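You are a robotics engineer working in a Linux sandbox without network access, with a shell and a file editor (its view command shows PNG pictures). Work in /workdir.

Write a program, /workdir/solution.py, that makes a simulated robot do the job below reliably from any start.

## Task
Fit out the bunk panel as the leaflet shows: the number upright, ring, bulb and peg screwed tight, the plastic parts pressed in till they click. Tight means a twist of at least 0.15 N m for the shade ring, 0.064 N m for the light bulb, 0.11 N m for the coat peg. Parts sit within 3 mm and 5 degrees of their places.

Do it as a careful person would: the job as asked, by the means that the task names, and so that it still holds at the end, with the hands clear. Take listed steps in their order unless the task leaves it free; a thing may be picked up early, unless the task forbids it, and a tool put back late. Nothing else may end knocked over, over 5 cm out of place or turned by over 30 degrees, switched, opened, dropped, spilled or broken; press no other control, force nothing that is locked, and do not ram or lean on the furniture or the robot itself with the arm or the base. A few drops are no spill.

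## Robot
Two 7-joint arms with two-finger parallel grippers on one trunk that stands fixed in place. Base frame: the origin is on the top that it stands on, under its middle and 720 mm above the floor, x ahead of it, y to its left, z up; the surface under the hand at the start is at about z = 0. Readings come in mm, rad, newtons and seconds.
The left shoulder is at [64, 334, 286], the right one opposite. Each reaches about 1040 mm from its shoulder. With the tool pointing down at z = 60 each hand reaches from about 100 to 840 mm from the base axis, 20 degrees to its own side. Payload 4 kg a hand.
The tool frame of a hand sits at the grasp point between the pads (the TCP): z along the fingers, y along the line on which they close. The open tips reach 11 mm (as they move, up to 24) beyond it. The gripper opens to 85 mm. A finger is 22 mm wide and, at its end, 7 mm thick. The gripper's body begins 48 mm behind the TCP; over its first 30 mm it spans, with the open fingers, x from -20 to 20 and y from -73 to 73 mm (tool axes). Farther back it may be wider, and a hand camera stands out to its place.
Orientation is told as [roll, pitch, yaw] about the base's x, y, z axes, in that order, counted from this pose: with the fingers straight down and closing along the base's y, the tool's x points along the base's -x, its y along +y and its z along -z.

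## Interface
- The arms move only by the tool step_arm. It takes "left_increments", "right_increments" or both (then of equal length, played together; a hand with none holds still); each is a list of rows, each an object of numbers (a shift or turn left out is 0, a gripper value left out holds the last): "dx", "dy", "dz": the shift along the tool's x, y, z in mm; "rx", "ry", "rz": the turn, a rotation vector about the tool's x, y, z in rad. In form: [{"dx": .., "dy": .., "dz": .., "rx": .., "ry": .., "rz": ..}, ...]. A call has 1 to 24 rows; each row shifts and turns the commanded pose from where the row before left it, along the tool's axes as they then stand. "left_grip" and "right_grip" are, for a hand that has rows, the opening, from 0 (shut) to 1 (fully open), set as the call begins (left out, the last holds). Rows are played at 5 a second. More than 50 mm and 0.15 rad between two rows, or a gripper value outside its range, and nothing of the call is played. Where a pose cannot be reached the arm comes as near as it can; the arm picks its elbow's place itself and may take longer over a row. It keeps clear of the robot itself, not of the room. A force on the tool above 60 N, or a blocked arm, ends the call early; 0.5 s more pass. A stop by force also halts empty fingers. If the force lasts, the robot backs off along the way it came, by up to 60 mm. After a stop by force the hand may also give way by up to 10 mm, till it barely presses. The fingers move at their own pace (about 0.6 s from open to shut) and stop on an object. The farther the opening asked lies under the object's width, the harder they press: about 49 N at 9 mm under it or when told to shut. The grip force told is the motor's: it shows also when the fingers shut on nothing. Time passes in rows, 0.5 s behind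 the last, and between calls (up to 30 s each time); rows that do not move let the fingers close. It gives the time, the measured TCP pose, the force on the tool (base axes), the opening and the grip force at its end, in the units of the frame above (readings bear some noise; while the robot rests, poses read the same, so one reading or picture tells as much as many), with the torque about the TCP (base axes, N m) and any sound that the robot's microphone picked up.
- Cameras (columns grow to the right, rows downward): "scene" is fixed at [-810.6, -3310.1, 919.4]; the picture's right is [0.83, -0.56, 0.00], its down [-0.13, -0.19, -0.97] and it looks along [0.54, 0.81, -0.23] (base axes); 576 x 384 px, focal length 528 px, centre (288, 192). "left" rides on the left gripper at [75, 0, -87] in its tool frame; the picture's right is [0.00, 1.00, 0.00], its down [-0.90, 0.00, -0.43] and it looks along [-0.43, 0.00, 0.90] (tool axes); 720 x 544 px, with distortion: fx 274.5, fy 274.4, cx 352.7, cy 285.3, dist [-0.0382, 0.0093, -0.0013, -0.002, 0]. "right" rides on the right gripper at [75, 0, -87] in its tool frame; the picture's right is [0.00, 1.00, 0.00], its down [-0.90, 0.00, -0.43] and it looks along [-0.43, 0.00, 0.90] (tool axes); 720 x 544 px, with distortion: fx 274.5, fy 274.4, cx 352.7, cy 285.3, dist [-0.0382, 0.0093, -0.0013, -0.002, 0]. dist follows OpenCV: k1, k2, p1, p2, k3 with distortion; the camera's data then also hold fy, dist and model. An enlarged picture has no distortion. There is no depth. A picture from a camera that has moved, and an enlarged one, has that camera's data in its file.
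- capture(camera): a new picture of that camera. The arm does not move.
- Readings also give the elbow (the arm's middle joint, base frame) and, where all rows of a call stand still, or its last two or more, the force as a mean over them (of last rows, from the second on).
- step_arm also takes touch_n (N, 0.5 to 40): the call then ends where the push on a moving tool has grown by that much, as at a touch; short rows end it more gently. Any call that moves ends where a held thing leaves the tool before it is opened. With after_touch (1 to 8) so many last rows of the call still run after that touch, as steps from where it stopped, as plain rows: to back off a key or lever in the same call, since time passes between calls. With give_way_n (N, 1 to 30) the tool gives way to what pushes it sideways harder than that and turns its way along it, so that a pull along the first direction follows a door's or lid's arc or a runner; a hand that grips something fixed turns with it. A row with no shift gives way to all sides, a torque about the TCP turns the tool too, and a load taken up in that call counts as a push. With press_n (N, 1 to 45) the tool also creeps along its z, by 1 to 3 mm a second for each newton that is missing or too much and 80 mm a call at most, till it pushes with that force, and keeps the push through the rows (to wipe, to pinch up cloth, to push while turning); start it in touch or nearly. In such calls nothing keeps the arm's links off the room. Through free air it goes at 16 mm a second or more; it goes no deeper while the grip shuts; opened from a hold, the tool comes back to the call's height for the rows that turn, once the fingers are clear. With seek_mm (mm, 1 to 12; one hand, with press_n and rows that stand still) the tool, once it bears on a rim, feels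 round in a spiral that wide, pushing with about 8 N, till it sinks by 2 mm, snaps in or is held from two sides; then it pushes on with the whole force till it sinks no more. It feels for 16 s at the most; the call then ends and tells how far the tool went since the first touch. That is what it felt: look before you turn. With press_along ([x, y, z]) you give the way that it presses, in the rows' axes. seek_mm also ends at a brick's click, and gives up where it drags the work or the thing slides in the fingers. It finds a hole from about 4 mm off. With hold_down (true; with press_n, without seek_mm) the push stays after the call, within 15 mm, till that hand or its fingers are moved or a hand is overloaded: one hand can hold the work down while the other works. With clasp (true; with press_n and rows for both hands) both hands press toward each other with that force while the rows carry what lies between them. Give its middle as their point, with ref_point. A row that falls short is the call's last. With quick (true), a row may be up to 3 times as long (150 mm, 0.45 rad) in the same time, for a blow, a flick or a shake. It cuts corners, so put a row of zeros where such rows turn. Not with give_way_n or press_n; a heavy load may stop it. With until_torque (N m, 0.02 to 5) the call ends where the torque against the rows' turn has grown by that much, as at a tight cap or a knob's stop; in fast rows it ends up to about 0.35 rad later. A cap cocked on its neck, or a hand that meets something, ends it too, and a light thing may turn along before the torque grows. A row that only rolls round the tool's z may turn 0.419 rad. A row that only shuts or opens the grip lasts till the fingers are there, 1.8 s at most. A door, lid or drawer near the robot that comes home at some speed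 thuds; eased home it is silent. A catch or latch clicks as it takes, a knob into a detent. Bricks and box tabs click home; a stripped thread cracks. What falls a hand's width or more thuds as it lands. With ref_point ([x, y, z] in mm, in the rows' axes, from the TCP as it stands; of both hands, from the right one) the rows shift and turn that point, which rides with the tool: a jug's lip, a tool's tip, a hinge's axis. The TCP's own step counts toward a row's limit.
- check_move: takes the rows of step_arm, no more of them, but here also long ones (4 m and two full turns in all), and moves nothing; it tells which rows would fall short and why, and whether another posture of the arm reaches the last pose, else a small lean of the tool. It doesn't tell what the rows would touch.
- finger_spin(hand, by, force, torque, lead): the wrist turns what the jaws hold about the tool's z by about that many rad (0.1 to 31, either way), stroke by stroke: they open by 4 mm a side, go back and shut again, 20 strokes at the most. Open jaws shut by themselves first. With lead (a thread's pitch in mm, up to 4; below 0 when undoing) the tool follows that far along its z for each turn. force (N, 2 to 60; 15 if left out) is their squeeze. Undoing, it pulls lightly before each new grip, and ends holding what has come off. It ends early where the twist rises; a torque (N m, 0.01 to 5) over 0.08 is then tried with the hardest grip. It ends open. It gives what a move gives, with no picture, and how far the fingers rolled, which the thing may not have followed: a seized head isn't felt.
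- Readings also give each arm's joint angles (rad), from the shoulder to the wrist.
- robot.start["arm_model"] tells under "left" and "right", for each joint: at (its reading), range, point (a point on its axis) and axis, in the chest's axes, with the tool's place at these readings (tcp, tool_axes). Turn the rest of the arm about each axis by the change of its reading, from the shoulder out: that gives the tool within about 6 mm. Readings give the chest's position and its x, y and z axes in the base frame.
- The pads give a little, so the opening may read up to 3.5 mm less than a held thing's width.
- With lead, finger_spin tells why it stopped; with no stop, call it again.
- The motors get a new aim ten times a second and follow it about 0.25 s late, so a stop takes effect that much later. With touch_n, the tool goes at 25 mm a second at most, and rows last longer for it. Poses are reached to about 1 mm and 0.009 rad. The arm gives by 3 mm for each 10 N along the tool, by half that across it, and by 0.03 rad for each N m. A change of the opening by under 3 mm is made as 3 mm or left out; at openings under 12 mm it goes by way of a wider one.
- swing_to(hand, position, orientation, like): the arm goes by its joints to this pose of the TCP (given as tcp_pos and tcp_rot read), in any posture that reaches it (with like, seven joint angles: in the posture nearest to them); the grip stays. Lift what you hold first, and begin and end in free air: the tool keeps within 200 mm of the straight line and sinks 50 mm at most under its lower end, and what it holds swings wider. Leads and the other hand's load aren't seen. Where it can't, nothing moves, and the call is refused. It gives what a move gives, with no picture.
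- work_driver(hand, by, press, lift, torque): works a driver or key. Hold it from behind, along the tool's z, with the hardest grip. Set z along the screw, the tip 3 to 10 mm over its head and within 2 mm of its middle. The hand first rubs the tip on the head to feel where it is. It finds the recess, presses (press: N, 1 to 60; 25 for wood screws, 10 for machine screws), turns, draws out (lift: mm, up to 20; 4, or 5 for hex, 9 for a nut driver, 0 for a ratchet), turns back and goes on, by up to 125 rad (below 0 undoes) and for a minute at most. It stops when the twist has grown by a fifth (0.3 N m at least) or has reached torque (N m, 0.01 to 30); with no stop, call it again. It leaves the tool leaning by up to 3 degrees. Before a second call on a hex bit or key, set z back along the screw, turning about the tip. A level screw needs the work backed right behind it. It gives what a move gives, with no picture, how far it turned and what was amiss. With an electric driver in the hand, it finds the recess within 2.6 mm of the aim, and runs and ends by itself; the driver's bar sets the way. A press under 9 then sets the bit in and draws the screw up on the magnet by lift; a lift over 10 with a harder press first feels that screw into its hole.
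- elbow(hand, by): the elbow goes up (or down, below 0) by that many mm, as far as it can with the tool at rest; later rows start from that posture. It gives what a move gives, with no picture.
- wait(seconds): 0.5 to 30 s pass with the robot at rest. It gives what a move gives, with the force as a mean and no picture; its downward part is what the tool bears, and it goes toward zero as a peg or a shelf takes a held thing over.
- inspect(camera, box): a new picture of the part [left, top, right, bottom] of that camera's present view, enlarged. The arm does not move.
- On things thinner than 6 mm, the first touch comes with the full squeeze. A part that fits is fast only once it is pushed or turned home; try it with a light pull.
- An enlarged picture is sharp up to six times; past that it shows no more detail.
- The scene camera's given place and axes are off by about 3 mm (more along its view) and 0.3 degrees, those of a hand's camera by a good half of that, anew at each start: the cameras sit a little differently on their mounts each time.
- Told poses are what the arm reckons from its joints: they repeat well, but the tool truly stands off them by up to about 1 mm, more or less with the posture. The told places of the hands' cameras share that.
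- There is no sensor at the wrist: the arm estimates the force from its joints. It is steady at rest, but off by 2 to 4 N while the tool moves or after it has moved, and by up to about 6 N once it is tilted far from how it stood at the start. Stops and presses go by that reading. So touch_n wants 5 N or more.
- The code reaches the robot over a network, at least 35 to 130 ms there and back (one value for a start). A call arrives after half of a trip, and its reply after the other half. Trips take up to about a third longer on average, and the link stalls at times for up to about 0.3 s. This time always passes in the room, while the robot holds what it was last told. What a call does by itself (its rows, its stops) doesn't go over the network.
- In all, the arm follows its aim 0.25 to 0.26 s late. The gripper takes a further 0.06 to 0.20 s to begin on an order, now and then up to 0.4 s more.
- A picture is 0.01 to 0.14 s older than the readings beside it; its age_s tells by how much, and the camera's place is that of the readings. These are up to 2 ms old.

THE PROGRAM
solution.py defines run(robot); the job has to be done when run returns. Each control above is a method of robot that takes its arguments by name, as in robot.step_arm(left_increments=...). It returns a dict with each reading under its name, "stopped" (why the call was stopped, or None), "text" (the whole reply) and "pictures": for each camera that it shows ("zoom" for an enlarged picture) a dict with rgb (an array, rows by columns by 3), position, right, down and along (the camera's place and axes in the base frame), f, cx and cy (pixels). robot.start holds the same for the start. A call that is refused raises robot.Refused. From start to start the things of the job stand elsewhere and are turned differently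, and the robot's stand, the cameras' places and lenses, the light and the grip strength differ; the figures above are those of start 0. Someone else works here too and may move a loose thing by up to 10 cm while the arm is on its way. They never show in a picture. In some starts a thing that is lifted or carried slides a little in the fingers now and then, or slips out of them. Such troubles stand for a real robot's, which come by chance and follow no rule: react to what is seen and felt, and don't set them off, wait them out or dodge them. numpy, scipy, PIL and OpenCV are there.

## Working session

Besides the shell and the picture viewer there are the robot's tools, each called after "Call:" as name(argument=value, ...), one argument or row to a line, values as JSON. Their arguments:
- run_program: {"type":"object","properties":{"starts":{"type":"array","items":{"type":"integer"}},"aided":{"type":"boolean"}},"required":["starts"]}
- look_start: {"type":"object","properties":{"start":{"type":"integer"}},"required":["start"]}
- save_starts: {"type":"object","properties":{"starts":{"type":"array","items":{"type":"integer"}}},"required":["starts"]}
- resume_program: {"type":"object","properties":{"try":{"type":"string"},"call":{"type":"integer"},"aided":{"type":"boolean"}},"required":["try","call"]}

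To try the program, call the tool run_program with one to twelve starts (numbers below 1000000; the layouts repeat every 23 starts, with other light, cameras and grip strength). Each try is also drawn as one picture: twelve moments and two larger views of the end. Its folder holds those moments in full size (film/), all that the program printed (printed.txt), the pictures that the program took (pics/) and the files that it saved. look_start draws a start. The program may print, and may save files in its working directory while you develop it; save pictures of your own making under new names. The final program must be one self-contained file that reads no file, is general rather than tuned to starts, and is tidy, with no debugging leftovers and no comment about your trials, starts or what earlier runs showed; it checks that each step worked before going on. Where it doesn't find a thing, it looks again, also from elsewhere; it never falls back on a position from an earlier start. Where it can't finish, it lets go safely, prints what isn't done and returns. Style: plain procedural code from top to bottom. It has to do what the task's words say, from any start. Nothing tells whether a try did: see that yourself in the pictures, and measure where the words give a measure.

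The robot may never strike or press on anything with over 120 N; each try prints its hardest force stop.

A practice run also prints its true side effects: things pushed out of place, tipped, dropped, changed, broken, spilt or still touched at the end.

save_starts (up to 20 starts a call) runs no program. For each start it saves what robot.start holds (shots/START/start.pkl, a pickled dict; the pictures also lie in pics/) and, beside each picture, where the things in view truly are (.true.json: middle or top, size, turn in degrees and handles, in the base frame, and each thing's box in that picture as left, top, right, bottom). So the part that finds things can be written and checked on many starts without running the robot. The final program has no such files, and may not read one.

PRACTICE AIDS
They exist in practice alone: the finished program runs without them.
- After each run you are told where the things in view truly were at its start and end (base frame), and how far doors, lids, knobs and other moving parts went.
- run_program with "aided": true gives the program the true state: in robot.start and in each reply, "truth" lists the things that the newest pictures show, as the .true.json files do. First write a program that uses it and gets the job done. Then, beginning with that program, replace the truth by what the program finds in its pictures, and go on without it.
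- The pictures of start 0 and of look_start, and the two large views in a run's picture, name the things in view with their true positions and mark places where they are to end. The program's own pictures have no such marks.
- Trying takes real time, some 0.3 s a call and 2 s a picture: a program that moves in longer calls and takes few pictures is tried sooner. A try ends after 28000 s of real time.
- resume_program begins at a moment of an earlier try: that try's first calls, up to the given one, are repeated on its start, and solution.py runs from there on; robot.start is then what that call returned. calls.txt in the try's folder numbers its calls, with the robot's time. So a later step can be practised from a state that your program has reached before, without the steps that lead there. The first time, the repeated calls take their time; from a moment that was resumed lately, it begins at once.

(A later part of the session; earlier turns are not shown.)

```bash
cd /workdir; cat src/d_kin.py src/e_travel.py
```

```text
# ---------------------------------------------------------------- the arms

UPPER_ARM, FOREARM, HAND_LENGTH = 420.8, 314.3, 309.5
JOINT_LOW = np.array([-2.9, -2.1, -2.9, 0.45, -2.8, -1.9, -2.75])
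JOINT_HIGH = np.array([2.9, 2.1, 2.9, 2.45, 2.8, 1.9, 2.75])
JOINT_STOP = np.array([3.03, 2.18, 3.03, 2.52, 3.03, 2.02, 3.03])


def joint_signs(job, hand):
    """The arms mirror each other; these signs make every joint turn the same way."""
    s = np.sign(job.arms[hand]["axis"][0][2])
    return np.array([s, 1, -s, 1, -s, 1, -s])


def shoulder(job, hand):
    return np.array([*job.arms[hand]["point"][0][:2], 0.0]) + job.chest


def forward(job, hand, joints):
    """The elbow's place and the tool's pose at these joint angles."""
    a = joints * joint_signs(job, hand)
    elbow = shift(*shoulder(job, hand)) @ turn(Z, a[0]) @ turn(Y, a[1]) @ shift(z=UPPER_ARM)
    wrist = elbow @ turn(Z, a[2]) @ turn(Y, a[3]) @ shift(z=FOREARM)
    return elbow[:3, 3], wrist @ turn(Z, a[4]) @ turn(Y, a[5]) @ turn(Z, a[6] + np.pi) @ shift(z=HAND_LENGTH)


def posture(job, hand, tool):
    """Joint angles, elbow up, that reach the tool pose well within the joints' ranges, or None."""
    x, y, z = apply(tool, [0, 0, -HAND_LENGTH]) - shoulder(job, hand)
    reach = np.hypot(x, y)
    cosine = (reach ** 2 + z ** 2 - UPPER_ARM ** 2 - FOREARM ** 2) / (2 * UPPER_ARM * FOREARM)
    if abs(cosine) > 1 or reach < 150:
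        return None
    heading, bend = np.arctan2(y, x), np.arccos(cosine)
    lean = np.arctan2(reach, z) - np.arctan2(FOREARM * np.sin(bend), UPPER_ARM + FOREARM * cosine)
    rest = turn(Y, -lean - bend) @ turn(Z, -heading) @ tool
    nearest = np.arctan(rest[1, 2] * rest[0, 2] / (rest[0, 2] ** 2 + 1e-9))
    for twist in (nearest, wrap(nearest + np.pi)):
        local = turn(Z, -twist) @ rest
        pitch = np.arctan2(local[0, 2], local[2, 2])
        roll = wrap(np.arctan2(local[1, 0], local[1, 1]) + np.pi)
        joints = np.array([heading, lean, 0, bend, twist, pitch, roll]) * joint_signs(job, hand)
        if np.all((joints > JOINT_LOW) & (joints < JOINT_HIGH)):
            return joints
    return None


def follow(job, hand, joints, goal):
    """The joint angles that a straight move to this pose leads to, or None if it meets a joint's limit."""
    def offset(a, b):
        return np.r_[(b[:3, 3] - a[:3, 3]) / 300, a[:3, :3] @ rotation_between(a, b)]

    for _ in range(30):
        tool = forward(job, hand, joints)[1]
        error = offset(tool, goal)
        if np.linalg.norm(error) < 0.005:
            return joints
        slopes = np.column_stack([offset(tool, forward(job, hand, joints + 1e-3 * e)[1]) for e in np.eye(7)]) / 1e-3
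        step = slopes.T @ np.linalg.solve(slopes @ slopes.T + 1e-3 * np.eye(6), error)
        joints = joints + step * min(1.0, 0.15 / np.abs(step).max())
        if np.any(np.abs(joints) > JOINT_STOP):
            return None
    return None


def call(job, control, **arguments):
    """Work one of the robot's controls and keep its readings."""
    reply = getattr(job.robot, control)(**arguments)
    job.readings.update(reply)
    job.clicks += any(sound in str(reply.get("heard")) for sound in ("snap", "click"))
    return reply


def tool_pose(job, hand):
    pose = shift(*job.readings[hand + "_tcp_pos"])
    pose[:3, :3] = Rotation.from_euler("xyz", job.readings[hand + "_tcp_rot"]).as_matrix()
    return pose @ DOWN


def joints_now(job, hand):
    return np.array(job.readings[hand + "_joint angles"])


def finger_gap(job, hand):
    return job.readings[hand + "_finger_gap"]


def rows_between(start, goal, pace):
    """Rows for a straight move, each at most `pace` mm long."""
    way, rotation = goal[:3, 3] - start[:3, 3], rotation_between(start, goal)
    count = int(max(1, np.ceil(np.linalg.norm(way) / pace), np.ceil(np.linalg.norm(rotation) / 0.12)))
    rows = []
    for i in range(count):
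        axes = (start @ turn(rotation, i / count))[:3, :3]
        values = np.r_[axes.T @ way, rotation] / count
        rows.append(dict(zip(("dx", "dy", "dz", "rx", "ry", "rz"), values.tolist())))
    return rows


def play(job, hand, rows, opening=None, **options):
    """Play rows on one hand, with the fingers set to `opening` mm. Gives the last reply."""
    if opening is not None:
        options[hand + "_grip"] = float(np.clip(opening / 85, 0, 1))
    for i in range(0, len(rows), 24):
        reply = call(job, "step_arm", **{hand + "_increments": rows[i:i + 24]}, **options)
        if reply["stopped"]:
            break
    return reply


def move(job, hand, goal, pace=35.0, **options):
    return play(job, hand, rows_between(tool_pose(job, hand), goal, pace), **options)


def set_fingers(job, hand, opening):
    return play(job, hand, [{}] * 3, opening)


def swing(job, hand, goal, joints):
    """Go to a pose by the joints, into this posture. Tells whether the robot found a way."""
    angles = Rotation.from_matrix((goal @ DOWN)[:3, :3]).as_euler("xyz")
    try:
        reply = call(job, "swing_to", hand=hand, position=goal[:3, 3].tolist(), orientation=angles.tolist(),
                     like=joints.tolist())
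    except job.robot.Refused:
        return False
    if reply["stopped"]:
        raise Trouble(f"the {hand} arm was stopped ({reply['stopped']})")
    return True


# ---------------------------------------------------------------- keeping clear

PARKED = {hand: shift(300, side * 565, 330) @ turn(Z, -side * np.pi / 2) @ DOWN for hand, side in zip(HANDS, (1, -1))}


@lru_cache(maxsize=None)
def hand_spheres(*gaps):
    """Spheres (x, y, z, radius) in the tool's frame that cover the hand at each of these openings."""
    half = [(0, 50, -68, 23), (0, 18, -68, 23), (58, 18, -158, 38)]
    for gap in gaps:
        tip, pad = tip_reach(gap), gap / 2
        half += [(x, pad + y, tip - 1, 1) for x in (-10, -3, 3, 10) for y in (1, 6)]
        half += [(x, pad + 3.5, tip - z, 3.5) for x in (-7.5, 0, 7.5) for z in (5, 12, 19, 26, 34)]
        half += [(0, pad + 8, tip - z, 7.5) for z in (14, 24, 34)]
        half += [(x, pad + 18, tip - 54, 17) for x in (-5, 5)]
    body = [(82, 0, -103, 30), (50, 0, -108, 25), (0, 0, -108, 44)] + [(0, 0, -z, 55) for z in (150, 190, 230, 270)]
    return np.vstack([half, np.array(half) * [1, -1, 1, 1], body])


def carried_spheres(job, hand):
    """Spheres in the tool's frame that cover the hand as it is, with what it holds."""
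    spheres = hand_spheres(round(finger_gap(job, hand)))
    if job.held is None or job.held.hand != hand:
        return spheres
    outline = SHAPES[job.held.name].edges[:, 0]
    outline = apply(inverse(job.held.grip), outline[::len(outline) // 150 + 1])
    return np.vstack([spheres, np.column_stack([outline, np.zeros(len(outline))])])


def clearance(job, centres, radii, skip=()):
    """The least room between these spheres and the things on the table, up to 40 mm."""
    least = 40.0
    for model, pose in [(FIXTURES, np.eye(4)), *scenery(job, *skip)]:
        local = (centres - pose[:3, 3]) @ pose[:3, :3]
        near = np.linalg.norm(local - model.middle, axis=1) - radii < model.radius + least
        for body in model.solids if near.any() else ():
            heights = (local[near] @ body.planes[:, :3].T + body.planes[:, 3]).max(axis=1)
            least = min(least, np.min(heights - radii[near]))
    return least


def scenery(job, *skip):
    """The models and poses of all the things whose places are known, but for these."""
    return [(SHAPES[name], pose) for name, pose in job.places.items() if name not in skip]


def room_at(job, hand, tool, spheres, skip=(), joints=None):
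    """The room that hand and arm have with the tool at this pose; below 0 where they don't fit or reach."""
    centres, radii = apply(tool, spheres[:, :3]), spheres[:, 3]
    above_table = np.min(centres[:, 2] - radii)
    if joints is None and above_table > 1:
        joints = posture(job, hand, tool)
    if joints is None or above_table <= 1:
        return -100.0
    elbow, wrist = forward(job, hand, joints)[0], apply(tool, [0, 0, -HAND_LENGTH])
    arm = np.vstack([np.linspace(shoulder(job, hand), elbow, 7)[3:], np.linspace(elbow, wrist, 6)[1:]])
    return clearance(job, np.vstack([centres, arm]), np.r_[radii, np.full(len(arm), 60)], skip)


def straight_way(job, hand, joints, start, goal, spheres):
    """The joint angles at the end of a straight move, or None if it isn't clear."""
    last = follow(job, hand, joints, goal)
    if last is None:
        return None
    rooms = [room_at(job, hand, between(start, goal, share), spheres, joints=joints + share * (last - joints))
             for share in np.linspace(0, 1, int(distance(start, goal) / 20 + angle_between(start, goal) / 0.15) + 2)]
    return last if min(rooms) >= min(12, rooms[0] - 1, rooms[-1] - 1) else None


def swing_way(job, hand, first, last, spheres):
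    """Postures that divide a swing into gentle arcs, or None if it isn't clear."""
    postures = np.linspace(first, last, int(np.abs(last - first).max() / 0.1) + 6)
    tools = [forward(job, hand, joints)[1] for joints in postures]
    path = np.array([tool[:3, 3] for tool in tools])
    if path[:, 2].min() < 50 or any(room_at(job, hand, tool, spheres, joints=joints) < 18
                                    for tool, joints in zip(tools, postures)):
        return None
    bulge = np.linalg.norm(path - np.linspace(path[0], path[-1], len(path)), axis=1).max()
    sag = min(path[0, 2], path[-1, 2]) - path[:, 2].min()
    return np.linspace(first, last, int(np.sqrt(max(bulge / 150, sag / 30))) + 2)[1:]


def raised(job, hand, pose, height):
    """The pose lifted to this height, and drawn toward the shoulder if the arm's reach asks for it."""
    pose = shift(z=max(0.0, height - pose[2, 3])) @ pose
    inward = unit((shoulder(job, hand) - apply(pose, [0, 0, -HAND_LENGTH])) * [1, 1, 0])
    for pull in (0, 50, 100, 170, -50):
        if posture(job, hand, shift(*(pull * inward)) @ pose) is not None:
            return shift(*(pull * inward)) @ pose
    return pose


def go(job, hand, goal, **options):
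    """A straight move that has to get through."""
    for slack in (0.2, 2.0):
        if distance(tool_pose(job, hand), goal) > slack or angle_between(tool_pose(job, hand), goal) > slack / 70:
            stopped = move(job, hand, goal, **options)["stopped"]
            if stopped:
                raise Trouble(f"the {hand} arm was stopped ({stopped})")
    if distance(tool_pose(job, hand), goal) > 8:
        raise Trouble(f"the {hand} arm did not get there")


def lowest(job, hand, tool, spheres, margin):
    """The least height at which the tool, turned as it is, has this much room at its place."""
    tool = shift(z=margin - np.min(apply(tool, spheres[:, :3])[:, 2] - spheres[:, 3])) @ tool
    while tool[2, 3] < 420:
        lack = margin - room_at(job, hand, tool, spheres)
        if lack < 1:
            return tool[2, 3]
        tool = shift(z=np.clip(lack, 8, 60)) @ tool
    return np.inf


def low_way(job, hand, goal, spheres, margin):
    """Tool poses that lead round things, or just over them, to the goal. None if there is no such way."""
    start, joints = tool_pose(job, hand), joints_now(job, hand)
    last, way = posture(job, hand, goal), (goal[:3, 3] - start[:3, 3]) * [1, 1, 0]
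    count = int(max(np.linalg.norm(way) / 25, np.abs(last - joints).max() / 0.13)) + 2
    lanes = np.arange(-6, 7)
    poses = np.empty((count, len(lanes), 4, 4))
    for i, share in enumerate(np.linspace(0, 1, count)):
        turned = start if i == 0 else goal if i == count - 1 else forward(job, hand, joints + share * (last - joints))[1]
        for k, lane in enumerate(lanes):
            poses[i, k] = turned
            poses[i, k, :3, 3] = start[:3, 3] + share * way + 30 * lane * unit(np.cross(Z, way))
            in_reach = abs(lane) <= min(i, count - 1 - i)
            poses[i, k, 2, 3] = lowest(job, hand, poses[i, k], spheres, margin) if in_reach else np.inf
    change = np.abs(lanes[:, None] - lanes)
    change = np.where(change > 1, np.inf, 12.0 * change)
    totals = [poses[0, :, 2, 3]]
    for heights in poses[1:, :, 2, 3]:
        totals.append(heights + (totals[-1] + change).min(axis=1))
    if totals[-1].min() == np.inf:
        return None
    chosen = [totals[-1].argmin()]
    for total in totals[-2::-1]:
        chosen.insert(0, (total + change[chosen[0]]).argmin())
    path, steps = poses[np.arange(count), chosen], np.abs(np.arange(count)[:, None] - np.arange(count))
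    path[:, 2, 3] = (np.maximum(path[:, 2, 3], np.r_[start[2, 3], np.zeros(count - 2), goal[2, 3]])
                     - 25 * np.maximum(steps - 1, 0)).max(axis=1)
    for pose in path:
        joints = follow(job, hand, joints, pose)
        if joints is None or room_at(job, hand, pose, spheres, joints=joints) < margin / 2:
            return None
    return [start, *path, goal]


def creep(job, hand, goal, margin):
    """Bring the tool to a pose by a low way with this much room. Tells whether there was one."""
    path = low_way(job, hand, goal, carried_spheres(job, hand), margin)
    if path is None:
        return False
    rows = [row for a, b in zip(path, path[1:]) if not np.allclose(a, b) for row in rows_between(a, b, 36)]
    stopped = play(job, hand, rows)["stopped"]
    if stopped:
        raise Trouble(f"the {hand} arm was stopped ({stopped})")
    go(job, hand, goal)
    return True


def fly(job, hand, goal, height):
    """Bring the tool to a pose by a swing at this height. Tells whether that could be done."""
    spheres, start = carried_spheres(job, hand), tool_pose(job, hand)
    up, over = raised(job, hand, start, height), raised(job, hand, goal, height)
    first, last = straight_way(job, hand, joints_now(job, hand), start, up, spheres), posture(job, hand, over)
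    if first is None or last is None or straight_way(job, hand, last, over, goal, spheres) is None:
        return False
    if swing_way(job, hand, first, last, spheres) is None:
        return False
    go(job, hand, up)
    stages = swing_way(job, hand, joints_now(job, hand), last, spheres)
    if stages is None:
        return False
    poses = [forward(job, hand, stage)[1] for stage in stages[:-1]] + [over]
    if not all(swing(job, hand, pose, stage) for pose, stage in zip(poses, stages)):
        return False
    go(job, hand, goal)
    return True


def travel(job, hand, goal):
    """Bring the tool to this pose by a clear way, with the other arm parked. A held part is carried low."""
    other = HANDS[1 - HANDS.index(hand)]
    if goal is not PARKED[hand] and distance(tool_pose(job, other), PARKED[other]) > 20:
        travel(job, other, PARKED[other])
    start, joints, wanted = tool_pose(job, hand), joints_now(job, hand), posture(job, hand, goal)
    if wanted is None:
        raise Trouble(f"the {hand} arm does not reach")
    laden = job.held is not None and job.held.hand == hand
    if np.abs(wanted - joints).max() < 1.0 and not (laden and distance(start, goal) > 40):
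        last = straight_way(job, hand, joints, start, goal, carried_spheres(job, hand))
        if last is not None and (laden or np.abs(wanted - last).max() < 0.3):
            return go(job, hand, goal)
    if laden and creep(job, hand, goal, 14):
        return
    if not any(fly(job, hand, goal, height) for height in (0, 100, 130, 170, 220, 280, 340, 400)) \
            and not creep(job, hand, goal, 25):
        raise Trouble(f"no clear way for the {hand} arm")
```

```bash
cd /workdir; cat src/f_look.py src/g_plan.py
```

```text
# ---------------------------------------------------------------- looking round

FOUND = 0.1
IN_BLOCK = {"ledge": shift(0, 50, 4), BRACKETS[0]: shift(-70, -42, 4), BRACKETS[1]: shift(10, -42, 4)}
STEADY = np.array([3, 3, 1.0, 0.003, 0.003, 0.03])


def sight_line(heading, elevation):
    return np.array([np.cos(heading) * np.cos(elevation), np.sin(heading) * np.cos(elevation), np.sin(elevation)])


def viewpoints(job, name, point, directions, span, hands=HANDS):
    """New hands and tool poses that see a thing at this point from `span` mm off, the best first."""
    options, around = [], point + circle(18, 0, corners=6)
    for rank, direction in enumerate(directions):
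        eye = point + span * direction
        blocked = np.any([hidden(eye, around, model.solids, pose, 0.0)
                          for model, pose in [(FIXTURES, np.eye(4)), *scenery(job, name)]], axis=0).mean()
        facing = shift(*eye) @ turn(np.cross(Z, direction), 1 / np.sinc(np.arccos(direction[2]) / np.pi))
        for hand, roll in product(hands, np.radians(np.arange(0, 360, 30))):
            tool = facing @ turn(Z, roll) @ DOWN @ shift(*-job.mount[hand][:3, 3])
            if room_at(job, hand, tool, hand_spheres(85)) > 25:
                effort = np.abs(posture(job, hand, tool) - joints_now(job, hand)) @ [3, 2, 1, 2, 1, 1, 0.5]
                same = np.linalg.norm((tool_pose(job, hand) @ job.mount[hand])[:3, 3] - eye) < 50
                options.append((effort + 0.3 * rank + 25 * blocked + 20 * same, hand, tool))
    return [option[1:] for option in sorted(options, key=lambda option: option[0])]


def look_at(job, name, point, directions, span, margin):
    """A picture of what lies within `margin` mm of a point, from one of these directions."""
    for hand, tool in viewpoints(job, name, point, directions, span)[:1]:
        travel(job, hand, tool)
        return take_picture(job, hand, point[None], margin)
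    raise Trouble(f"no place to look at the {name} from")


def survey(job, x=300):
    """Pictures of the whole table."""
    pictures = []
    for hand in HANDS:
        for y in (45, 305, 565):
            tool = PARKED[hand].copy()
            tool[:2, 3] = x, np.sign(tool[1, 3]) * y
            if room_at(job, hand, tool, hand_spheres(85)) > 25:
                travel(job, hand, tool)
                pictures.append(take_picture(job, hand))
    return pictures


def calibrate(job, hand, pictures):
    """Work out how this hand's camera sits on its mount, from views of the panel."""
    panel, others, sightings = SHAPES["panel"], scenery(job, "panel"), []
    for picture in pictures:
        pose, agreement = measure(panel, job.places["panel"], [picture], np.array([4, 4, 3, 0.01, 0.01, 0.01]),
                                  others, reach=7.0)
        points = visible_edges(panel, pose, picture, others)[0][::4]
        if agreement > 0.5 and len(points) > 60:
            noise = 0.3 * np.sqrt(len(points)) * picture.f / 250
            sightings.append((picture, points, project(picture, apply(pose, points)), noise))

    def poses(values):
        x, y = job.places["panel"][:2, 3] + values[6:8]
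        yaw = heading_of(job.places["panel"]) + values[8] / 100
        return nudge(values[:6] * [1.5, 1.5, 1.5, 0.003, 0.003, 0.003]), shift(x, y) @ turn(Z, yaw)

    def misfit(values):
        error, pose = poses(values)
        return np.concatenate([values[:6], 0.1 * values[6:]] + [
            (project(SimpleNamespace(pose=p.told @ error, f=p.f, centre=p.centre), apply(pose, points)) - pixels).ravel()
            / noise for p, points, pixels, noise in sightings])

    job.camera_error[hand], job.places["panel"] = poses(least_squares(misfit, np.zeros(9)).x)
    for picture in pictures:
        picture.pose = picture.told @ job.camera_error[hand]


def calibration_views(job, hand):
    """Two pictures of the panel with the hand turned round in between."""
    directions = [Z] + [sight_line(heading, 1.3) for heading in (np.pi, np.pi / 2, -np.pi / 2)]
    tools = [tool for _, tool in viewpoints(job, "panel", job.places["panel"][:3, 3], directions, 280, [hand])]
    pictures = []
    for tool in tools[:1] + [tool for tool in tools if angle_between(tool, tools[0]) > 2.5][:1]:
        travel(job, hand, tool)
        pictures.append(take_picture(job, hand, apply(job.places["panel"], SHAPES["panel"].corners)))
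    return pictures


def free_spots(pictures):
    """Points where these pictures show bare table all round."""
    spots = []
    for x in range(160, 560, 60):
        for y in range(-600, 601, 60):
            for picture in pictures:
                pixels = project(picture, np.vstack([circle(radius, 0, x, y) for radius in (25, 50)])).astype(int)
                if np.all((pixels >= 0) & (pixels < picture.rgb.shape[1::-1])) and \
                        picture.colours["table"][pixels[:, 1], pixels[:, 0]].mean() > 0.9:
                    spots.append((x, y))
                    break
    return spots


def nearest_twin(name, pose, like):
    """Of the poses that look the same as this one, the nearest to `like`."""
    symmetry = SHAPES[name].symmetry
    twins = [pose @ turn(Z, 2 * np.pi * i / symmetry) for i in range(symmetry)]
    if name in MODULES:
        twins += [twin @ END_FOR_END for twin in twins]
    return min(twins, key=lambda twin: angle_between(twin, like))


def confirmed(job, name, pose, pictures):
    """The pose measured anew if these pictures show the thing about there, else None."""
    model, others = SHAPES[name], scenery(job, name)
    pose, agreement = measure(model, pose, pictures, STEADY, others)
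    contrast = colour_contrast(model, pose, colour_views(model, pictures, others, level=1.0))
    return pose if agreement + min(contrast, 0.3) > 0.65 else None


def locate(job, name, pictures):
    """Search pictures for a thing and note its place. Tells whether it was found."""
    model, others = SHAPES[name], scenery(job, name)
    if name in IN_BLOCK and "block" in job.places:
        sides = [job.places["block"] @ turn(Z, yaw) for yaw in (0, np.pi)]
        if name == "ledge" and not any(bracket in job.places for bracket in BRACKETS):
            views = colour_views(model, pictures, others, level=1.0)
            job.places["block"] = max(sides, key=lambda side: colour_contrast(model, side @ IN_BLOCK[name], views))
        pose = confirmed(job, name, job.places["block"] @ IN_BLOCK[name], pictures)
        if pose is not None:
            job.places[name] = pose
            return True
    spots = [(x, y) for x in range(150, 700, 100) for y in range(-500, 501, 100)] if name == "leaflet" else None
    pose, score = search(model, pictures, others, spots)
    if score > FOUND:
        job.places[name] = pose
    return score > FOUND


def first_look(job):
    """Park both arms, survey the table, calibrate the cameras and find everything."""
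    for hand in sorted(HANDS, key=lambda hand: -abs(tool_pose(job, hand)[1, 3])):
        go(job, hand, raised(job, hand, tool_pose(job, hand), 340))
        travel(job, hand, PARKED[hand])
    pictures = []
    for x in (300, 230, 370):
        pictures += survey(job, x)
        if all([locate(job, name, pictures) for name in ("leaflet", "panel", "block")][:2]):
            break
    else:
        raise Trouble("the panel was not found")
    for hand in HANDS:
        pictures += calibration_views(job, hand)
        calibrate(job, hand, [picture for picture in pictures if picture.hand == hand])
    for name in list(SHAPES)[2:]:
        locate(job, name, pictures)
    job.spots = free_spots(pictures)


# ---------------------------------------------------------------- reading marks

def face_shades(picture, pose, points):
    pixels = project(picture, apply(pose, points)).astype(np.float32)
    return cv2.remap(cv2.GaussianBlur(picture.rgb, (0, 0), 1.0), pixels, None, cv2.INTER_LINEAR)


def face_grid(half_x, half_y, z):
    x, y = np.meshgrid(np.arange(-half_x, half_x + 0.1, 0.5), np.arange(-half_y, half_y + 0.1, 0.5))
    return np.dstack([x, y, np.full(x.shape, z)])


def turned_by_number(pose, picture):
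    """The tile's pose with its y pointing up the number, or None if the number can't be read."""
    grid = face_grid(15, 15, 23)
    figure = np.zeros(grid.shape[:2], np.float32)
    cv2.fillPoly(figure, [np.rint(2 * SEVEN[:, :2] + 30).astype(np.int32)], 1)
    poses = [pose @ turn(Z, i * np.pi / 2) for i in range(4)]
    likeness = [np.corrcoef(face_shades(picture, p, grid)[..., 1].ravel(), figure.ravel())[0, 1] for p in poses]
    return poses[np.argmax(likeness)] if max(likeness) > 0.6 else None


def turned_by_face(pose, picture):
    """The module's pose with its z toward the marked end, or None if neither end shows well."""
    for end in (pose, pose @ END_FOR_END):
        if unit(picture.pose[:3, 3] - apply(end, 30 * Z)) @ end[:3, 2] > 0.45:
            shades = np.log(face_shades(picture, end, face_grid(7, 11, 30)) + 25)
            shades -= cv2.GaussianBlur(shades, (0, 0), 5)
            roughness = np.percentile(np.abs(shades).max(axis=2), 97)
            return end if roughness > 0.4 else end @ END_FOR_END
    return None


def turned_by_plug(pose, picture):
    """The upright holder's pose turned as its square plug is, or None if the plug doesn't show well."""
    def sharpness(pose):
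        points, normals, _ = visible_edges(SHAPES["holder"], pose, picture, ())
        low = points[:, 2] < 13
        pixels = project(picture, apply(pose, points[low]))
        strength = edge_strength(picture, pixels, normals[low], np.arange(-1.0, 2.0)).max(axis=1) if low.any() else 0
        return np.sum(strength / (strength + 15)) / (low.sum() + 3)

    poses = [pose @ turn(Z, yaw) for yaw in np.radians(np.arange(-45, 45))]
    scores = np.convolve(np.tile([sharpness(p) for p in poses], 3), np.hanning(7) / 3, "same")[90:180]
    return poses[scores.argmax()] if scores.max() > np.median(scores) + 0.12 else None


# ---------------------------------------------------------------- choosing grips

def sides(count, width, point, first=0.0, skew=0.0):
    """Frames at this point whose y is a line on which the fingers can close, each with the part's width there."""
    return [(shift(*point) @ turn(Z, first + 2 * np.pi * i / count) @ turn(X, skew), width) for i in range(count)]


def gripping(depth, tips, fitting_sides, other_sides=(), leans=(0,)):
    """How a part is held.

    The pads bear round the point of one of the sides, with their tips up to `depth` past it. To be
    fitted, the part is held from above at one of these leans, with the tips at the height `tips`.
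    """
    return SimpleNamespace(depth=depth, tips=tips, sides=fitting_sides, leans=np.radians(leans),
                           all_sides=[*fitting_sides, *other_sides])


QUARTER = np.pi / 2
PLATE_LEANS = (0, -15, 15, -30, 30)
GRIPPING = {
    "holder": gripping(10, 26, sides(ROUND, 26, 36 * Z)),
    "shade": gripping(9, 4, sides(ROUND, 58.4, 12.5 * Z)),
    "ring": gripping(9, 13.5, sides(ROUND, 36.6, 13 * Z)),
    "bulb": gripping(14, 33, sides(ROUND, 45, 53.5 * Z),
                     sides(ROUND, 45, 53.5 * Z, skew=0.5) + sides(ROUND, 45, 53.5 * Z, skew=-0.5)),
    "frame": gripping(5, 9.5, sides(2, 4.4, (BAY_PITCH / 2, 0, 15), QUARTER)),
    **{name: gripping(8, 19, sides(2, 32, 15 * Z), sides(2, 24, 15 * Z, QUARTER) + sides(2, 30, 15 * Z, skew=QUARTER)
                      + sides(2, 30, 15 * Z, skew=-QUARTER)) for name in MODULES},
    "cover": gripping(4, 3, sides(2, 58, 7 * Z)),
    "peg": gripping(9, 23, sides(ROUND, 30, 32 * Z)),
    "tile": gripping(7, 14.5, sides(4, 36, 17.5 * Z)),
    **{name: gripping(10, 46, sides(2, 9, (0, 2, 55), QUARTER), leans=PLATE_LEANS) for name in BRACKETS},
    "ledge": gripping(10, 48, sides(2, 9, 57 * Z), leans=PLATE_LEANS),
}


def seating(at, z, entry, turns):
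    """Where a part sits on the panel, in all its ways round. It first meets its seat at `entry` above that."""
    poses = [shift(*at, z) @ turn(Z, 2 * np.pi * i / turns) for i in range(turns)]
    return SimpleNamespace(poses=poses, entry=entry)


SEATS = {
    "holder": seating(LAMP_AT, 10, 14, 4),
    "shade": seating(LAMP_AT, 32, 26, ROUND),
    "ring": seating(LAMP_AT, 34, 24, ROUND),
    "bulb": seating(LAMP_AT, 38, 20, ROUND),
    "frame": seating(FRAME_AT, 10, 14, 2),
    **{name: seating((FRAME_AT[0] + i * BAY_PITCH, FRAME_AT[1]), 14, 13, 2) for i, name in enumerate(MODULES, -1)},
    "cover": seating(FRAME_AT, 27, 17, 2),
    "peg": seating(STUD_AT, 24, 12, ROUND),
    "tile": seating(TILE_AT, 12, 12, 1),
    **{name: seating((side * SLOT_X, SLOT_Y), 9, 15, 1) for side, name in zip((-1, 1), BRACKETS)},
    "ledge": seating((0, SLOT_Y + 18), 24, 56, 1),
}
STEEPEST = np.radians(61)
APPROACH = 65.0


def tilt(pose):
    return np.arccos(np.clip(pose[2, 2], -1, 1))


def lean_of(tool):
    return np.pi - tilt(tool)


def base_pose(job, base):
    return np.eye(4) if base is None else job.places[base]


def seats_for(job, name):
    """The poses on the panel that are right for a part."""
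    return SEATS[name].poses[:1 if name == "frame" and name in job.read else None]


def grip_pose(side, lean, depth, width):
    """The tool's pose in the part's frame."""
    return side @ turn(Y, lean) @ DOWN @ shift(z=depth - tip_reach(width))


def awkwardness(job, hand, tool, gaps, name):
    """How tight a squeeze it is to bring the tool here along its z; infinite where it can't be done."""
    spheres, back = hand_spheres(*(round(gap) for gap in gaps)), tool @ shift(z=-APPROACH)
    in_bays = name == "frame" and gaps[0] < 10
    room = room_at(job, hand, tool, spheres, [name, "panel"] if in_bays else [name])
    if room < 1.5 or room_at(job, hand, back, spheres, [name]) < 8:
        return np.inf
    joints, before = posture(job, hand, tool), posture(job, hand, back)
    if np.abs(joints - before).max() > 1.2 or room_at(job, hand, between(tool, back, 0.4), spheres, [name]) < 2:
        return np.inf
    strain = np.maximum(0, np.maximum(JOINT_LOW + 0.35 - joints, joints - JOINT_HIGH + 0.35)).sum()
    return 8 / (room + 1) + 2 * strain + 0.15 * abs(joints[6])


def taking(job, name, pose, hand, grip, width):
    """One way to take a part, with its cost."""
    tool = pose @ grip
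    cost, opening = min((awkwardness(job, hand, tool, (width, width + spare), name) + 9 / spare - 0.5, width + spare)
                        for spare in (16, 9))
    here, there = tool_pose(job, hand), tool @ shift(z=-APPROACH)
    cost += min(1.5, distance(here, there) / 100 + 2 * angle_between(here, there))
    return SimpleNamespace(hand=hand, grip=grip, width=width, opening=opening, cost=cost)


def bound_for(plan, base, seat, cost):
    return SimpleNamespace(**{**vars(plan), "base": base, "seat": seat, "cost": cost})


def plan_fitting(job, name, pose):
    """The best way to take an upright part from this pose straight to its seat, or None."""
    how, plans, seatings = GRIPPING[name], [], {}
    for hand, (side, width), lean in product(HANDS, how.sides, how.leans) if tilt(pose) < 0.2 else ():
        grip = grip_pose(side, lean, side[2, 3] - how.tips, width)
        plan = taking(job, name, pose, hand, grip, width)
        for seat in seats_for(job, name) if plan.cost < np.inf else ():
            tool = job.places["panel"] @ seat @ grip
            key = hand, lean, *np.rint(tool[:2, 0] * 20)
            if key not in seatings:
                seatings[key] = awkwardness(job, hand, tool, (width, width + 9), name)
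            cost = plan.cost + seatings[key] + 0.1 * angle_between(tool, pose @ grip) + 7 * abs(lean)
            plans.append(bound_for(plan, "panel", seat, cost))
    return min((plan for plan in plans if plan.cost < np.inf), key=lambda plan: plan.cost, default=None)


def staging_places(job, name, pose, rest):
    """Where a part could be set down in this rest: the name of a base and a pose on it, the nearest first."""
    yaws = [turn(Z, yaw) for yaw in np.radians(np.arange(0, 360, 30))]
    if name == "bulb" and tilt(rest) < 0.1:
        return [("stand", yaw @ rest) for yaw in yaws if "stand" in job.places]
    goal, reach = (job.places["panel"] @ SEATS[name].poses[0])[:2, 3], SHAPES[name].radius + 25
    spots = [spot for spot in job.spots if clearance(job, np.array([[*spot, 15]]), np.array([reach]), [name]) > 0]
    spots.sort(key=lambda spot: np.linalg.norm(spot - pose[:2, 3]) + 0.7 * np.linalg.norm(spot - goal))
    return [(None, shift(*spot) @ yaw @ rest) for spot in spots[:40] for yaw in yaws]


def takings(job, name, pose):
    """All the ways in which a part at this pose can be taken."""
    how, plans = GRIPPING[name], []
    for rank, (side, width) in enumerate(how.all_sides):
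        for hand, lean in product(HANDS, np.radians(np.arange(-180, 180, 15))):
            tool = pose @ grip_pose(side, lean, 0, width)
            if abs(tool[2, 1]) > 0.13 or lean_of(tool) > STEEPEST or posture(job, hand, tool) is None:
                continue
            for share in (1, 0.7, 0.4, 0):
                plan = taking(job, name, pose, hand, grip_pose(side, lean, how.depth * share, width), width)
                plan.cost += 1.5 * (1 - share) + lean_of(tool) ** 2 + (rank >= len(how.sides))
                plans.append(plan)
    return [plan for plan in plans if plan.cost < np.inf]


def stagings(job, name, pose, plans, rest):
    """Ways to take a part by one of these plans and set it down in this rest, roughly the best first."""
    turns = SHAPES[name].symmetry if tilt(rest) > 0.1 else 1
    twins = [turn(Z, 2 * np.pi * i / turns) for i in range(turns)]
    options = [(plan.cost + lean_of(rest @ twin @ plan.grip) ** 2 + 3 * abs((rest @ twin @ plan.grip)[2, 1]), plan, twin)
               for plan in plans for twin in twins if lean_of(rest @ twin @ plan.grip) < STEEPEST]
    places = staging_places(job, name, pose, rest)
    ways = [(cost + k / 60, i, k) for i, (cost, _, _) in enumerate(options) for k in range(len(places))]
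    for cost, i, k in sorted(ways)[:20000]:
        (_, plan, twin), (base, seat) = options[i], places[k]
        tool = base_pose(job, base) @ seat @ twin @ plan.grip
        cost += awkwardness(job, plan.hand, tool, (plan.width, plan.width + 18), name)
        if cost < np.inf:
            yield bound_for(plan, base, seat @ twin, cost)


def plan_staging(job, name, pose):
    """A way to stand a part where it can be taken for fitting, or else to lay it where it can be stood up."""
    plans = takings(job, name, pose)
    for rest in sorted((rest for rest in SHAPES[name].rests if tilt(rest) < tilt(pose) + 0.3), key=tilt):
        ways, tried = stagings(job, name, pose, plans, rest), set()
        for _ in range(6):
            for plan in sorted(islice(ways, 40), key=lambda plan: plan.cost):
                goal = base_pose(job, plan.base) @ plan.seat
                key = tuple(np.rint(np.r_[goal[:2, 3] / 10, goal[:2, 2] * 5, goal[:2, 0] * 5 * (SHAPES[name].symmetry < 4)]))
                if key not in tried and len(tried) < 25 and leads_on(job, name, pose, goal):
                    return plan
                tried.add(key)
    return None


def leads_on(job, name, pose, goal):
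    """Whether a part at `goal` is a step nearer to being fitted than at `pose`."""
    if tilt(goal) < 0.1:
        return plan_fitting(job, name, goal) is not None
    if tilt(goal) < tilt(pose) - 0.3:
        return True
    upright = min(SHAPES[name].rests, key=tilt)
    plans = [plan for plan in takings(job, name, goal) if plan.cost < 5]
    return next(stagings(job, name, goal, plans, upright), None) is not None
```

```bash
cd /workdir; cat src/h_handle.py src/i_fit.py
```

```text
# ---------------------------------------------------------------- finding a part again

def level_at(job, point):
    """The height of the top on which a loose part at this point lies."""
    for base, half, top in (("panel", (150, 100), PANEL_TOP), ("block", (122, 72), 18.0)):
        if base in job.places and np.all(np.abs(apply(inverse(job.places[base]), point)[:2]) < half):
            return top
    return 0.0


def settled(job, name, pose):
    """The pose let down on the top that the part rests on."""
    model, seat = SHAPES[name], job.places["panel"] @ SEATS[name].poses[0]
    if tilt(pose) < 0.2 and np.linalg.norm((pose - seat)[:2, 3]) < 5 and pose[2, 3] < seat[2, 3] + SEATS[name].entry:
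        return pose
    if tilt(pose) < 0.2 and (name == "bulb" or name in IN_BLOCK):
        return shift(z=4 - pose[2, 3]) @ pose
    return shift(z=level_at(job, apply(pose, model.middle)) - apply(pose, model.corners)[:, 2].min()) @ pose


def seen_again(job, name, picture):
    """Measure a thing near its known place. Tells whether it is still there."""
    model, old, others = SHAPES[name], job.places[name], scenery(job, name)
    middle, guesses = apply(old, model.middle), [old]
    if name not in IN_BLOCK or tilt(old) > 0.2:
        guesses.append(search(model, [picture], others, [middle[:2]], level_at(job, middle))[0])
    pose, agreement = max((measure(model, settled(job, name, guess), [picture], STEADY, others, reach=5.0)
                           for guess in guesses if guess is not None), key=lambda entry: entry[1])
    there = agreement > 0.55 and np.linalg.norm(apply(pose, model.middle) - middle) < 30
    if there:
        job.places[name] = nearest_twin(name, pose, old)
    return there


def find_again(job, name, near):
    """Look for a thing round a point, and failing that all over the table."""
    job.places.pop(name, None)
    job.read.discard(name)
    directions = [Z] + [sight_line(heading, 1.15) for heading in np.arange(8) * np.pi / 4]
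    pictures = []
    if near is not None:
        pictures.append(look_at(job, name, near * [1, 1, 0] + 30 * Z, directions, 270, 170))
    for x in (300, 230, 370, None):
        if pictures and locate(job, name, pictures):
            return
        if x is not None:
            pictures = survey(job, x)
    raise Trouble(f"the {name} was not found")


def look_from_aside(job, name):
    """Learn from a low view which end of a module is its face, or how the holder's plug is turned."""
    pose = job.places[name]
    headings = np.arctan2(pose[1, 2], pose[0, 2]) + np.array([0, 0.4, -0.4] if name in MODULES else [0, 0.8, 1.6, 2.4])
    directions = [sight_line(heading + back, elevation) for elevation in (0.75, 0.87, 1.0)
                  for heading in headings for back in (0, np.pi)]
    picture = look_at(job, name, apply(pose, (15 if name in MODULES else 8) * Z), directions, 200, 50)
    if not seen_again(job, name, picture):
        return find_again(job, name, pose[:3, 3])
    turned = (turned_by_face if name in MODULES else turned_by_plug)(job.places[name], picture)
    if turned is not None:
        job.places[name] = turned
        job.read.add(name)


# ---------------------------------------------------------------- taking a part

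def approach(job, name):
    """Bring a hand before a part, ready to take it. Gives the plan."""
    for _ in range(7):
        if name not in job.places:
            find_again(job, name, None)
        pose = job.places[name]
        unread = abs(pose[2, 2]) < 0.5 if name in MODULES else name == "holder" and tilt(pose) < 0.1
        if unread and name not in job.read:
            look_from_aside(job, name)
            continue
        plan = plan_fitting(job, name, pose) or plan_staging(job, name, pose)
        if plan is None:
            raise Trouble(f"no way to take the {name}")
        travel(job, plan.hand, pose @ plan.grip @ shift(z=-APPROACH))
        picture = take_picture(job, plan.hand, apply(pose, SHAPES[name].corners), 20)
        if not seen_again(job, name, picture):
            find_again(job, name, pose[:3, 3])
            continue
        if tilt(job.places[name]) < 0.1 and name == "tile":
            turned = turned_by_number(job.places[name], picture)
            if turned is None:
                raise Trouble("the number could not be read")
            job.places[name] = turned
        if abs(job.places[name][2, 2]) > 0.9 and name in MODULES:
            job.places[name] = turned_by_face(job.places[name], picture)
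        if name == "holder" and max(tilt(pose), tilt(job.places[name])) < 0.1:
            job.places[name][:3, :3] = pose[:3, :3]
        if distance(pose, job.places[name]) < 8 and angle_between(pose, job.places[name]) < 0.2:
            return plan
    raise Trouble(f"the {name} could not be lined up")


def back_off(job, hand, length=APPROACH):
    go(job, hand, tool_pose(job, hand) @ shift(z=-length), pace=15)


def holding(job):
    return job.held is not None and abs(finger_gap(job, job.held.hand) - job.held.width) < 2.0


def take(job, name, plan):
    """Close the fingers on a part and lift it."""
    hand, pose = plan.hand, job.places[name]
    tool = pose @ plan.grip
    move(job, hand, tool @ shift(z=5 - APPROACH), opening=plan.opening)
    stopped = move(job, hand, tool, pace=5, touch_n=9)["stopped"]
    if not stopped:
        set_fingers(job, hand, plan.width - (6 if name == "bulb" else 12))
    if stopped or abs(finger_gap(job, hand) - plan.width) > 3.5:
        set_fingers(job, hand, plan.opening)
        go(job, hand, tool @ shift(z=-APPROACH), pace=15)
        raise Trouble(f"the fingers missed the {name}")
    job.held = SimpleNamespace(name=name, hand=hand, width=finger_gap(job, hand), origin=job.places.pop(name),
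                               grip=inverse(pose) @ tool_pose(job, hand), clicks=job.clicks)
    go(job, hand, shift(z=35) @ tool, pace=8)


# ---------------------------------------------------------------- placing a part

IN_FINGERS = np.array([3, 0.5, 2.5, 0.02, 0.1, 0.02])


def held_pose(job):
    return tool_pose(job, job.held.hand) @ inverse(job.held.grip)


def measure_held(job, picture):
    """Measure how the held part sits in the fingers."""
    held, tool = job.held, tool_pose(job, job.held.hand)
    pose, agreement = max((measure(SHAPES[held.name], held_pose(job), [picture], IN_FINGERS * share, scenery(job),
                                   axes=tool, reach=7.0 * share) for share in (0.4, 1.0)), key=lambda entry: entry[1])
    if agreement < 0.3:
        raise Trouble(f"the {held.name} was not seen in the fingers")
    held.grip = inverse(pose) @ tool


def assembly(job):
    """A model of the panel with the parts that are fitted."""
    parts = [(SHAPES[name], inverse(job.places["panel"]) @ job.places[name]) for name in ("panel", *job.fitted)]
    edges = [model.edges @ pose[:3, :3].T + np.outer([1, 0, 0, 0], pose[:3, 3]) for model, pose in parts]
    return SimpleNamespace(edges=np.vstack(edges), middle=SHAPES["panel"].middle,
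                           solids=[solid(apply(pose, body.points)) for model, pose in parts for body in model.solids])


def measure_base(job, base, picture, slack):
    """Measure the panel or the stand, which may be about `slack` mm off its known place."""
    model, riders = (assembly(job), job.fitted) if base == "panel" else (SHAPES[base], [])
    others = scenery(job, base, *riders) + ([(SHAPES[job.held.name], held_pose(job))] if job.held else [])
    spread = np.array([slack, slack, 0.8, 0.002, 0.002, slack / 200])
    pose, agreement = measure(model, job.places[base], [picture], spread, others, reach=1 + 2 * slack)
    if agreement < 0.45:
        raise Trouble(f"the {base} was not seen")
    change = pose @ inverse(job.places[base])
    for name in (base, *riders):
        job.places[name] = change @ job.places[name]


def line_up(job, base, seats, height):
    """Hold the part this high over one of its seats, as a picture shows both. Gives that seat's pose."""
    held = job.held

    def tool_for(seat):
        return shift(z=height) @ base_pose(job, base) @ seat @ held.grip

    seat = seats[0]
    for _ in range(4):
        travel(job, held.hand, tool_for(seat))
        if not holding(job):
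            raise Trouble(f"the {held.name} slipped out")
        corners = SHAPES[held.name].corners
        picture = take_picture(job, held.hand, np.vstack([apply(held_pose(job), corners),
                                                          apply(base_pose(job, base) @ seat, corners)]), 35)
        measure_held(job, picture)
        if base is not None:
            measure_base(job, base, take_picture(job, held.hand) if base == "panel" else picture, 4.0)
            measure_base(job, base, picture, 0.7)
        here = tool_pose(job, held.hand)
        seat = min(seats, key=lambda seat: angle_between(here, tool_for(seat))
                   + 10 * (posture(job, held.hand, tool_for(seat)) is None))
        if distance(here, tool_for(seat)) < 4 and angle_between(here, tool_for(seat)) < 0.08:
            return base_pose(job, base) @ seat
    raise Trouble(f"the {held.name} could not be lined up")


def hover(job, goal, height):
    """Hold the part this high over its goal, as exactly as the arm can."""
    tool = shift(z=height) @ goal @ job.held.grip
    for _ in range(4):
        if distance(tool_pose(job, job.held.hand), tool) > 0.35:
            move(job, job.held.hand, tool, pace=4)


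def let_go(job, spare):
    """Open the fingers, note where the part is left, and back off."""
    held = job.held
    job.places[held.name], job.held = held_pose(job), None
    set_fingers(job, held.hand, held.width + spare)
    back_off(job, held.hand)


def set_down(job, base, seat):
    """Stand or lay the held part at this pose on the stand or, with no base, on the table."""
    held = job.held
    goal = line_up(job, base, [seat], 28 if base else 12)
    hover(job, goal, 22 if base else 6)
    move(job, held.hand, shift(z=-1.0) @ goal @ held.grip, pace=2.5, touch_n=6)
    if distance(held_pose(job), goal) > 4:
        go(job, held.hand, shift(z=30) @ tool_pose(job, held.hand), pace=8)
        raise Trouble(f"the {held.name} met something")
    let_go(job, 18)
    job.places[held.name] = goal


# ---------------------------------------------------------------- fitting

THREADS = {"ring": (2.0, 0.25), "bulb": (2.8, 0.1), "peg": (1.0, 0.17)}  # pitch, and the twist to end with
CLICKING = ("holder", "frame", *MODULES, "cover", "tile")


def press(job, hand, force, rows=6, **options):
    """Push straight down with this force."""
    along = tool_pose(job, hand)[:3, :3].T @ -Z
    return play(job, hand, [{}] * rows, press_n=force, press_along=along.tolist(), **(options or {"give_way_n": 3}))


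def press_till_click(job, hand, most):
    """Press harder and harder, up to this force, and ease off again. Tells whether there was a click."""
    clicks, force = job.clicks, 0
    while force < most and job.clicks == clicks:
        force += 15
        press(job, hand, force)
    if force == 45 and job.clicks == clicks:
        move(job, hand, shift(z=-5) @ tool_pose(job, hand), pace=1)
    for easier in (30, 18, 9, 3):
        if easier < force:
            press(job, hand, easier, 4)
    return job.clicks > clicks


def press_on_top(job, hand, name):
    """Press a part with the finger tips. Tells whether it clicked."""
    pose, clicks = job.places[name], job.clicks
    point = apply(pose, [BAY_PITCH / 2 * (name == "frame"), 0, SHAPES[name].corners[:, 2].max()])
    gap = 40 if name == "cover" else 0
    tools = [shift(*point) @ turn(Z, heading_of(pose) + yaw) @ DOWN @ shift(z=-tip_reach(gap))
             for yaw in np.arange(0, 2 * np.pi, np.pi if name in ("frame", "cover") else np.pi / 6)]
    tool = min(tools, key=lambda tool: angle_between(tool, tool_pose(job, hand))
               + min(awkwardness(job, hand, shift(z=3) @ tool, (gap,), name), 99))
    set_fingers(job, hand, gap)
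    travel(job, hand, shift(z=14) @ tool)
    move(job, hand, shift(z=-12) @ tool, pace=3, touch_n=7)
    if job.clicks == clicks:
        press_till_click(job, hand, 45)
    go(job, hand, shift(z=APPROACH) @ tool, pace=15)
    return job.clicks > clicks


def height_over(job, goal):
    return held_pose(job)[2, 3] - goal[2, 3]


def lower(job, goal, height):
    """Lower the held part to this height over its goal, or till it bears."""
    hand = job.held.hand
    move(job, hand, shift(z=height - height_over(job, goal)) @ tool_pose(job, hand), pace=2.5, touch_n=7)
    if not holding(job):
        raise Trouble(f"the {job.held.name} slipped out")


def insert(job, seat, height):
    """Bring the held part into its seat, down to this height over its goal or till it bears. Gives the goal."""
    held, entry = job.held, SEATS[job.held.name].entry
    for askew in (0, 0, 4, -4, 8, -8) if held.name == "holder" else (0, 0, 0):
        goal = line_up(job, "panel", [seat, *seats_for(job, held.name)], entry + 8)
        hover(job, goal @ turn(Z, np.radians(askew)), entry + 2)
        lower(job, goal, height)
        if height_over(job, goal) > entry - 2.5:
            press(job, held.hand, 10, seek_mm=4)
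            press(job, held.hand, 3, 4)
        if height_over(job, goal) < entry - 2.5:
            return goal
        go(job, held.hand, shift(z=entry + 8) @ goal @ held.grip, pace=5)
    raise Trouble(f"the {held.name} did not go in")


def screw(job, goal):
    """Let the held part stand on its thread, take it squarely and turn it till it is tight."""
    name, hand, width = job.held.name, job.held.hand, job.held.width
    lead, torque = THREADS[name]
    pose, job.held = held_pose(job), None
    job.places[name] = pose
    set_fingers(job, hand, width + 9)
    side = shift(*pose[:3, 3]) @ turn(Z, heading_of(tool_pose(job, hand) @ DOWN))
    go(job, hand, grip_pose(side, 0, -GRIPPING[name].tips, width), pace=4)
    for _ in range(4):
        stopped = call(job, "finger_spin", hand=hand, by=20.0, force=20.0, torque=torque, lead=lead)["stopped"]
        if stopped:
            break
    set_fingers(job, hand, width + 12)
    back_off(job, hand)
    if "twist" not in str(stopped):
        raise Trouble(f"the {name} did not get tight ({stopped})")


def try_bay(job, goal):
    """Learn which way round the loose frame lies: a module meets a catch only in its own bay.

    If the held module does, the frame is pressed home, else the module is put back. Tells which.
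    """
    held = job.held
    job.read.add("frame")
    if height_over(job, goal) > 5:
        let_go(job, 9)
        if not press_on_top(job, held.hand, "frame") and job.clicks == held.clicks:
            raise Trouble("the frame did not click")
        return True
    job.fitted.remove("frame")
    job.places["frame"] = job.places["frame"] @ turn(Z, np.pi)
    go(job, held.hand, shift(z=25) @ tool_pose(job, held.hand), pace=5)
    set_down(job, None, held.origin)
    return False


def check_seated(job, name, hand):
    """Make sure from a picture that a part sits in its place, and note it as fitted."""
    picture = take_picture(job, hand, apply(job.places[name], SHAPES[name].corners), 45)
    measure_base(job, "panel", take_picture(job, hand), 4.0)
    measure_base(job, "panel", picture, 0.7)
    goal = min((job.places["panel"] @ seat for seat in seats_for(job, name)),
               key=lambda seat: angle_between(seat, job.places[name]))
    pose, agreement = measure(SHAPES[name], shift(z=2) @ goal, [picture], np.array([1, 1, 3, 0.03, 0.03, 0.03]),
                              scenery(job, name))
    note('seated',name,'%.2f'%agreement,_fmt(inverse(goal)@pose)); _overlay('seated_'+name,picture,[(SHAPES[name],pose)],scenery(job,name))
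    job.places[name] = job.places["panel"] @ SEATS[name].poses[0] if name == "frame" else goal
    job.fitted.append(name)


def seat_part(job, plan):
    """Put the held part in its seat and make it fast."""
    name, hand = job.held.name, job.held.hand
    trial = name in ("frame", *MODULES) and "frame" not in job.read
    goal = insert(job, plan.seat, (0 if name == "frame" else 3) if trial else -4)
    clicked = job.clicks > job.held.clicks
    if name in THREADS:
        screw(job, goal)
    elif trial and name != "frame":
        if not try_bay(job, goal):
            return
        if not press_on_top(job, hand, name):
            raise Trouble(f"the {name} did not click")
    elif name in CLICKING and not trial:
        clicked = clicked or press_till_click(job, hand, 30)
        let_go(job, 9)
        if not (clicked or press_on_top(job, hand, name)):
            raise Trouble(f"the {name} did not click")
    else:
        if name != "frame":
            press_till_click(job, hand, 15)
        let_go(job, 9)
    check_seated(job, name, hand)


def recover(job, name):
    """After a trouble, leave the hand empty and clear, and see where the part is."""
    held = job.held
    if held is None:
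        return find_again(job, name, job.places[name][:3, 3] if name in job.places else None)
    hand = held.hand
    if holding(job):
        go(job, hand, shift(z=40) @ tool_pose(job, hand), pace=8)
        set_down(job, None, held.origin)
    else:
        near, job.held = held_pose(job)[:3, 3], None
        go(job, hand, raised(job, hand, tool_pose(job, hand), 150))
        find_again(job, name, near)


def fit(job, name):
    """Take a part and bring it a step nearer to being fitted."""
    plan = approach(job, name)
    take(job, name, plan)
    if plan.base == "panel":
        seat_part(job, plan)
    else:
        set_down(job, plan.base, plan.seat)


def fit_all(job):
    troubles = 0
    while len(job.fitted) < len(SEATS) and troubles < 8:
        name = next(name for name in SEATS if name not in job.fitted)
        try:
            fit(job, name)
        except Trouble as trouble:
            print(trouble)
            troubles += 1
            recover(job, name)


def begin(robot):
    job = SimpleNamespace(robot=robot, readings=dict(robot.start), arms=robot.start["arm_model"],
                          chest=np.array(robot.start["chest position"]), places={}, fitted=[], read=set(), spots=[],
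                          clicks=0, held=None, camera_error={hand: np.eye(4) for hand in HANDS})
    job.mount = {hand: inverse(tool_pose(job, hand)) @ camera_pose(robot.start["pictures"][hand]) for hand in HANDS}
    job.lenses = {hand: lens_of(robot.start["pictures"][hand]) for hand in HANDS}
    return job


def run(robot):
    job = begin(robot)
    first_look(job)
    fit_all(job)
```

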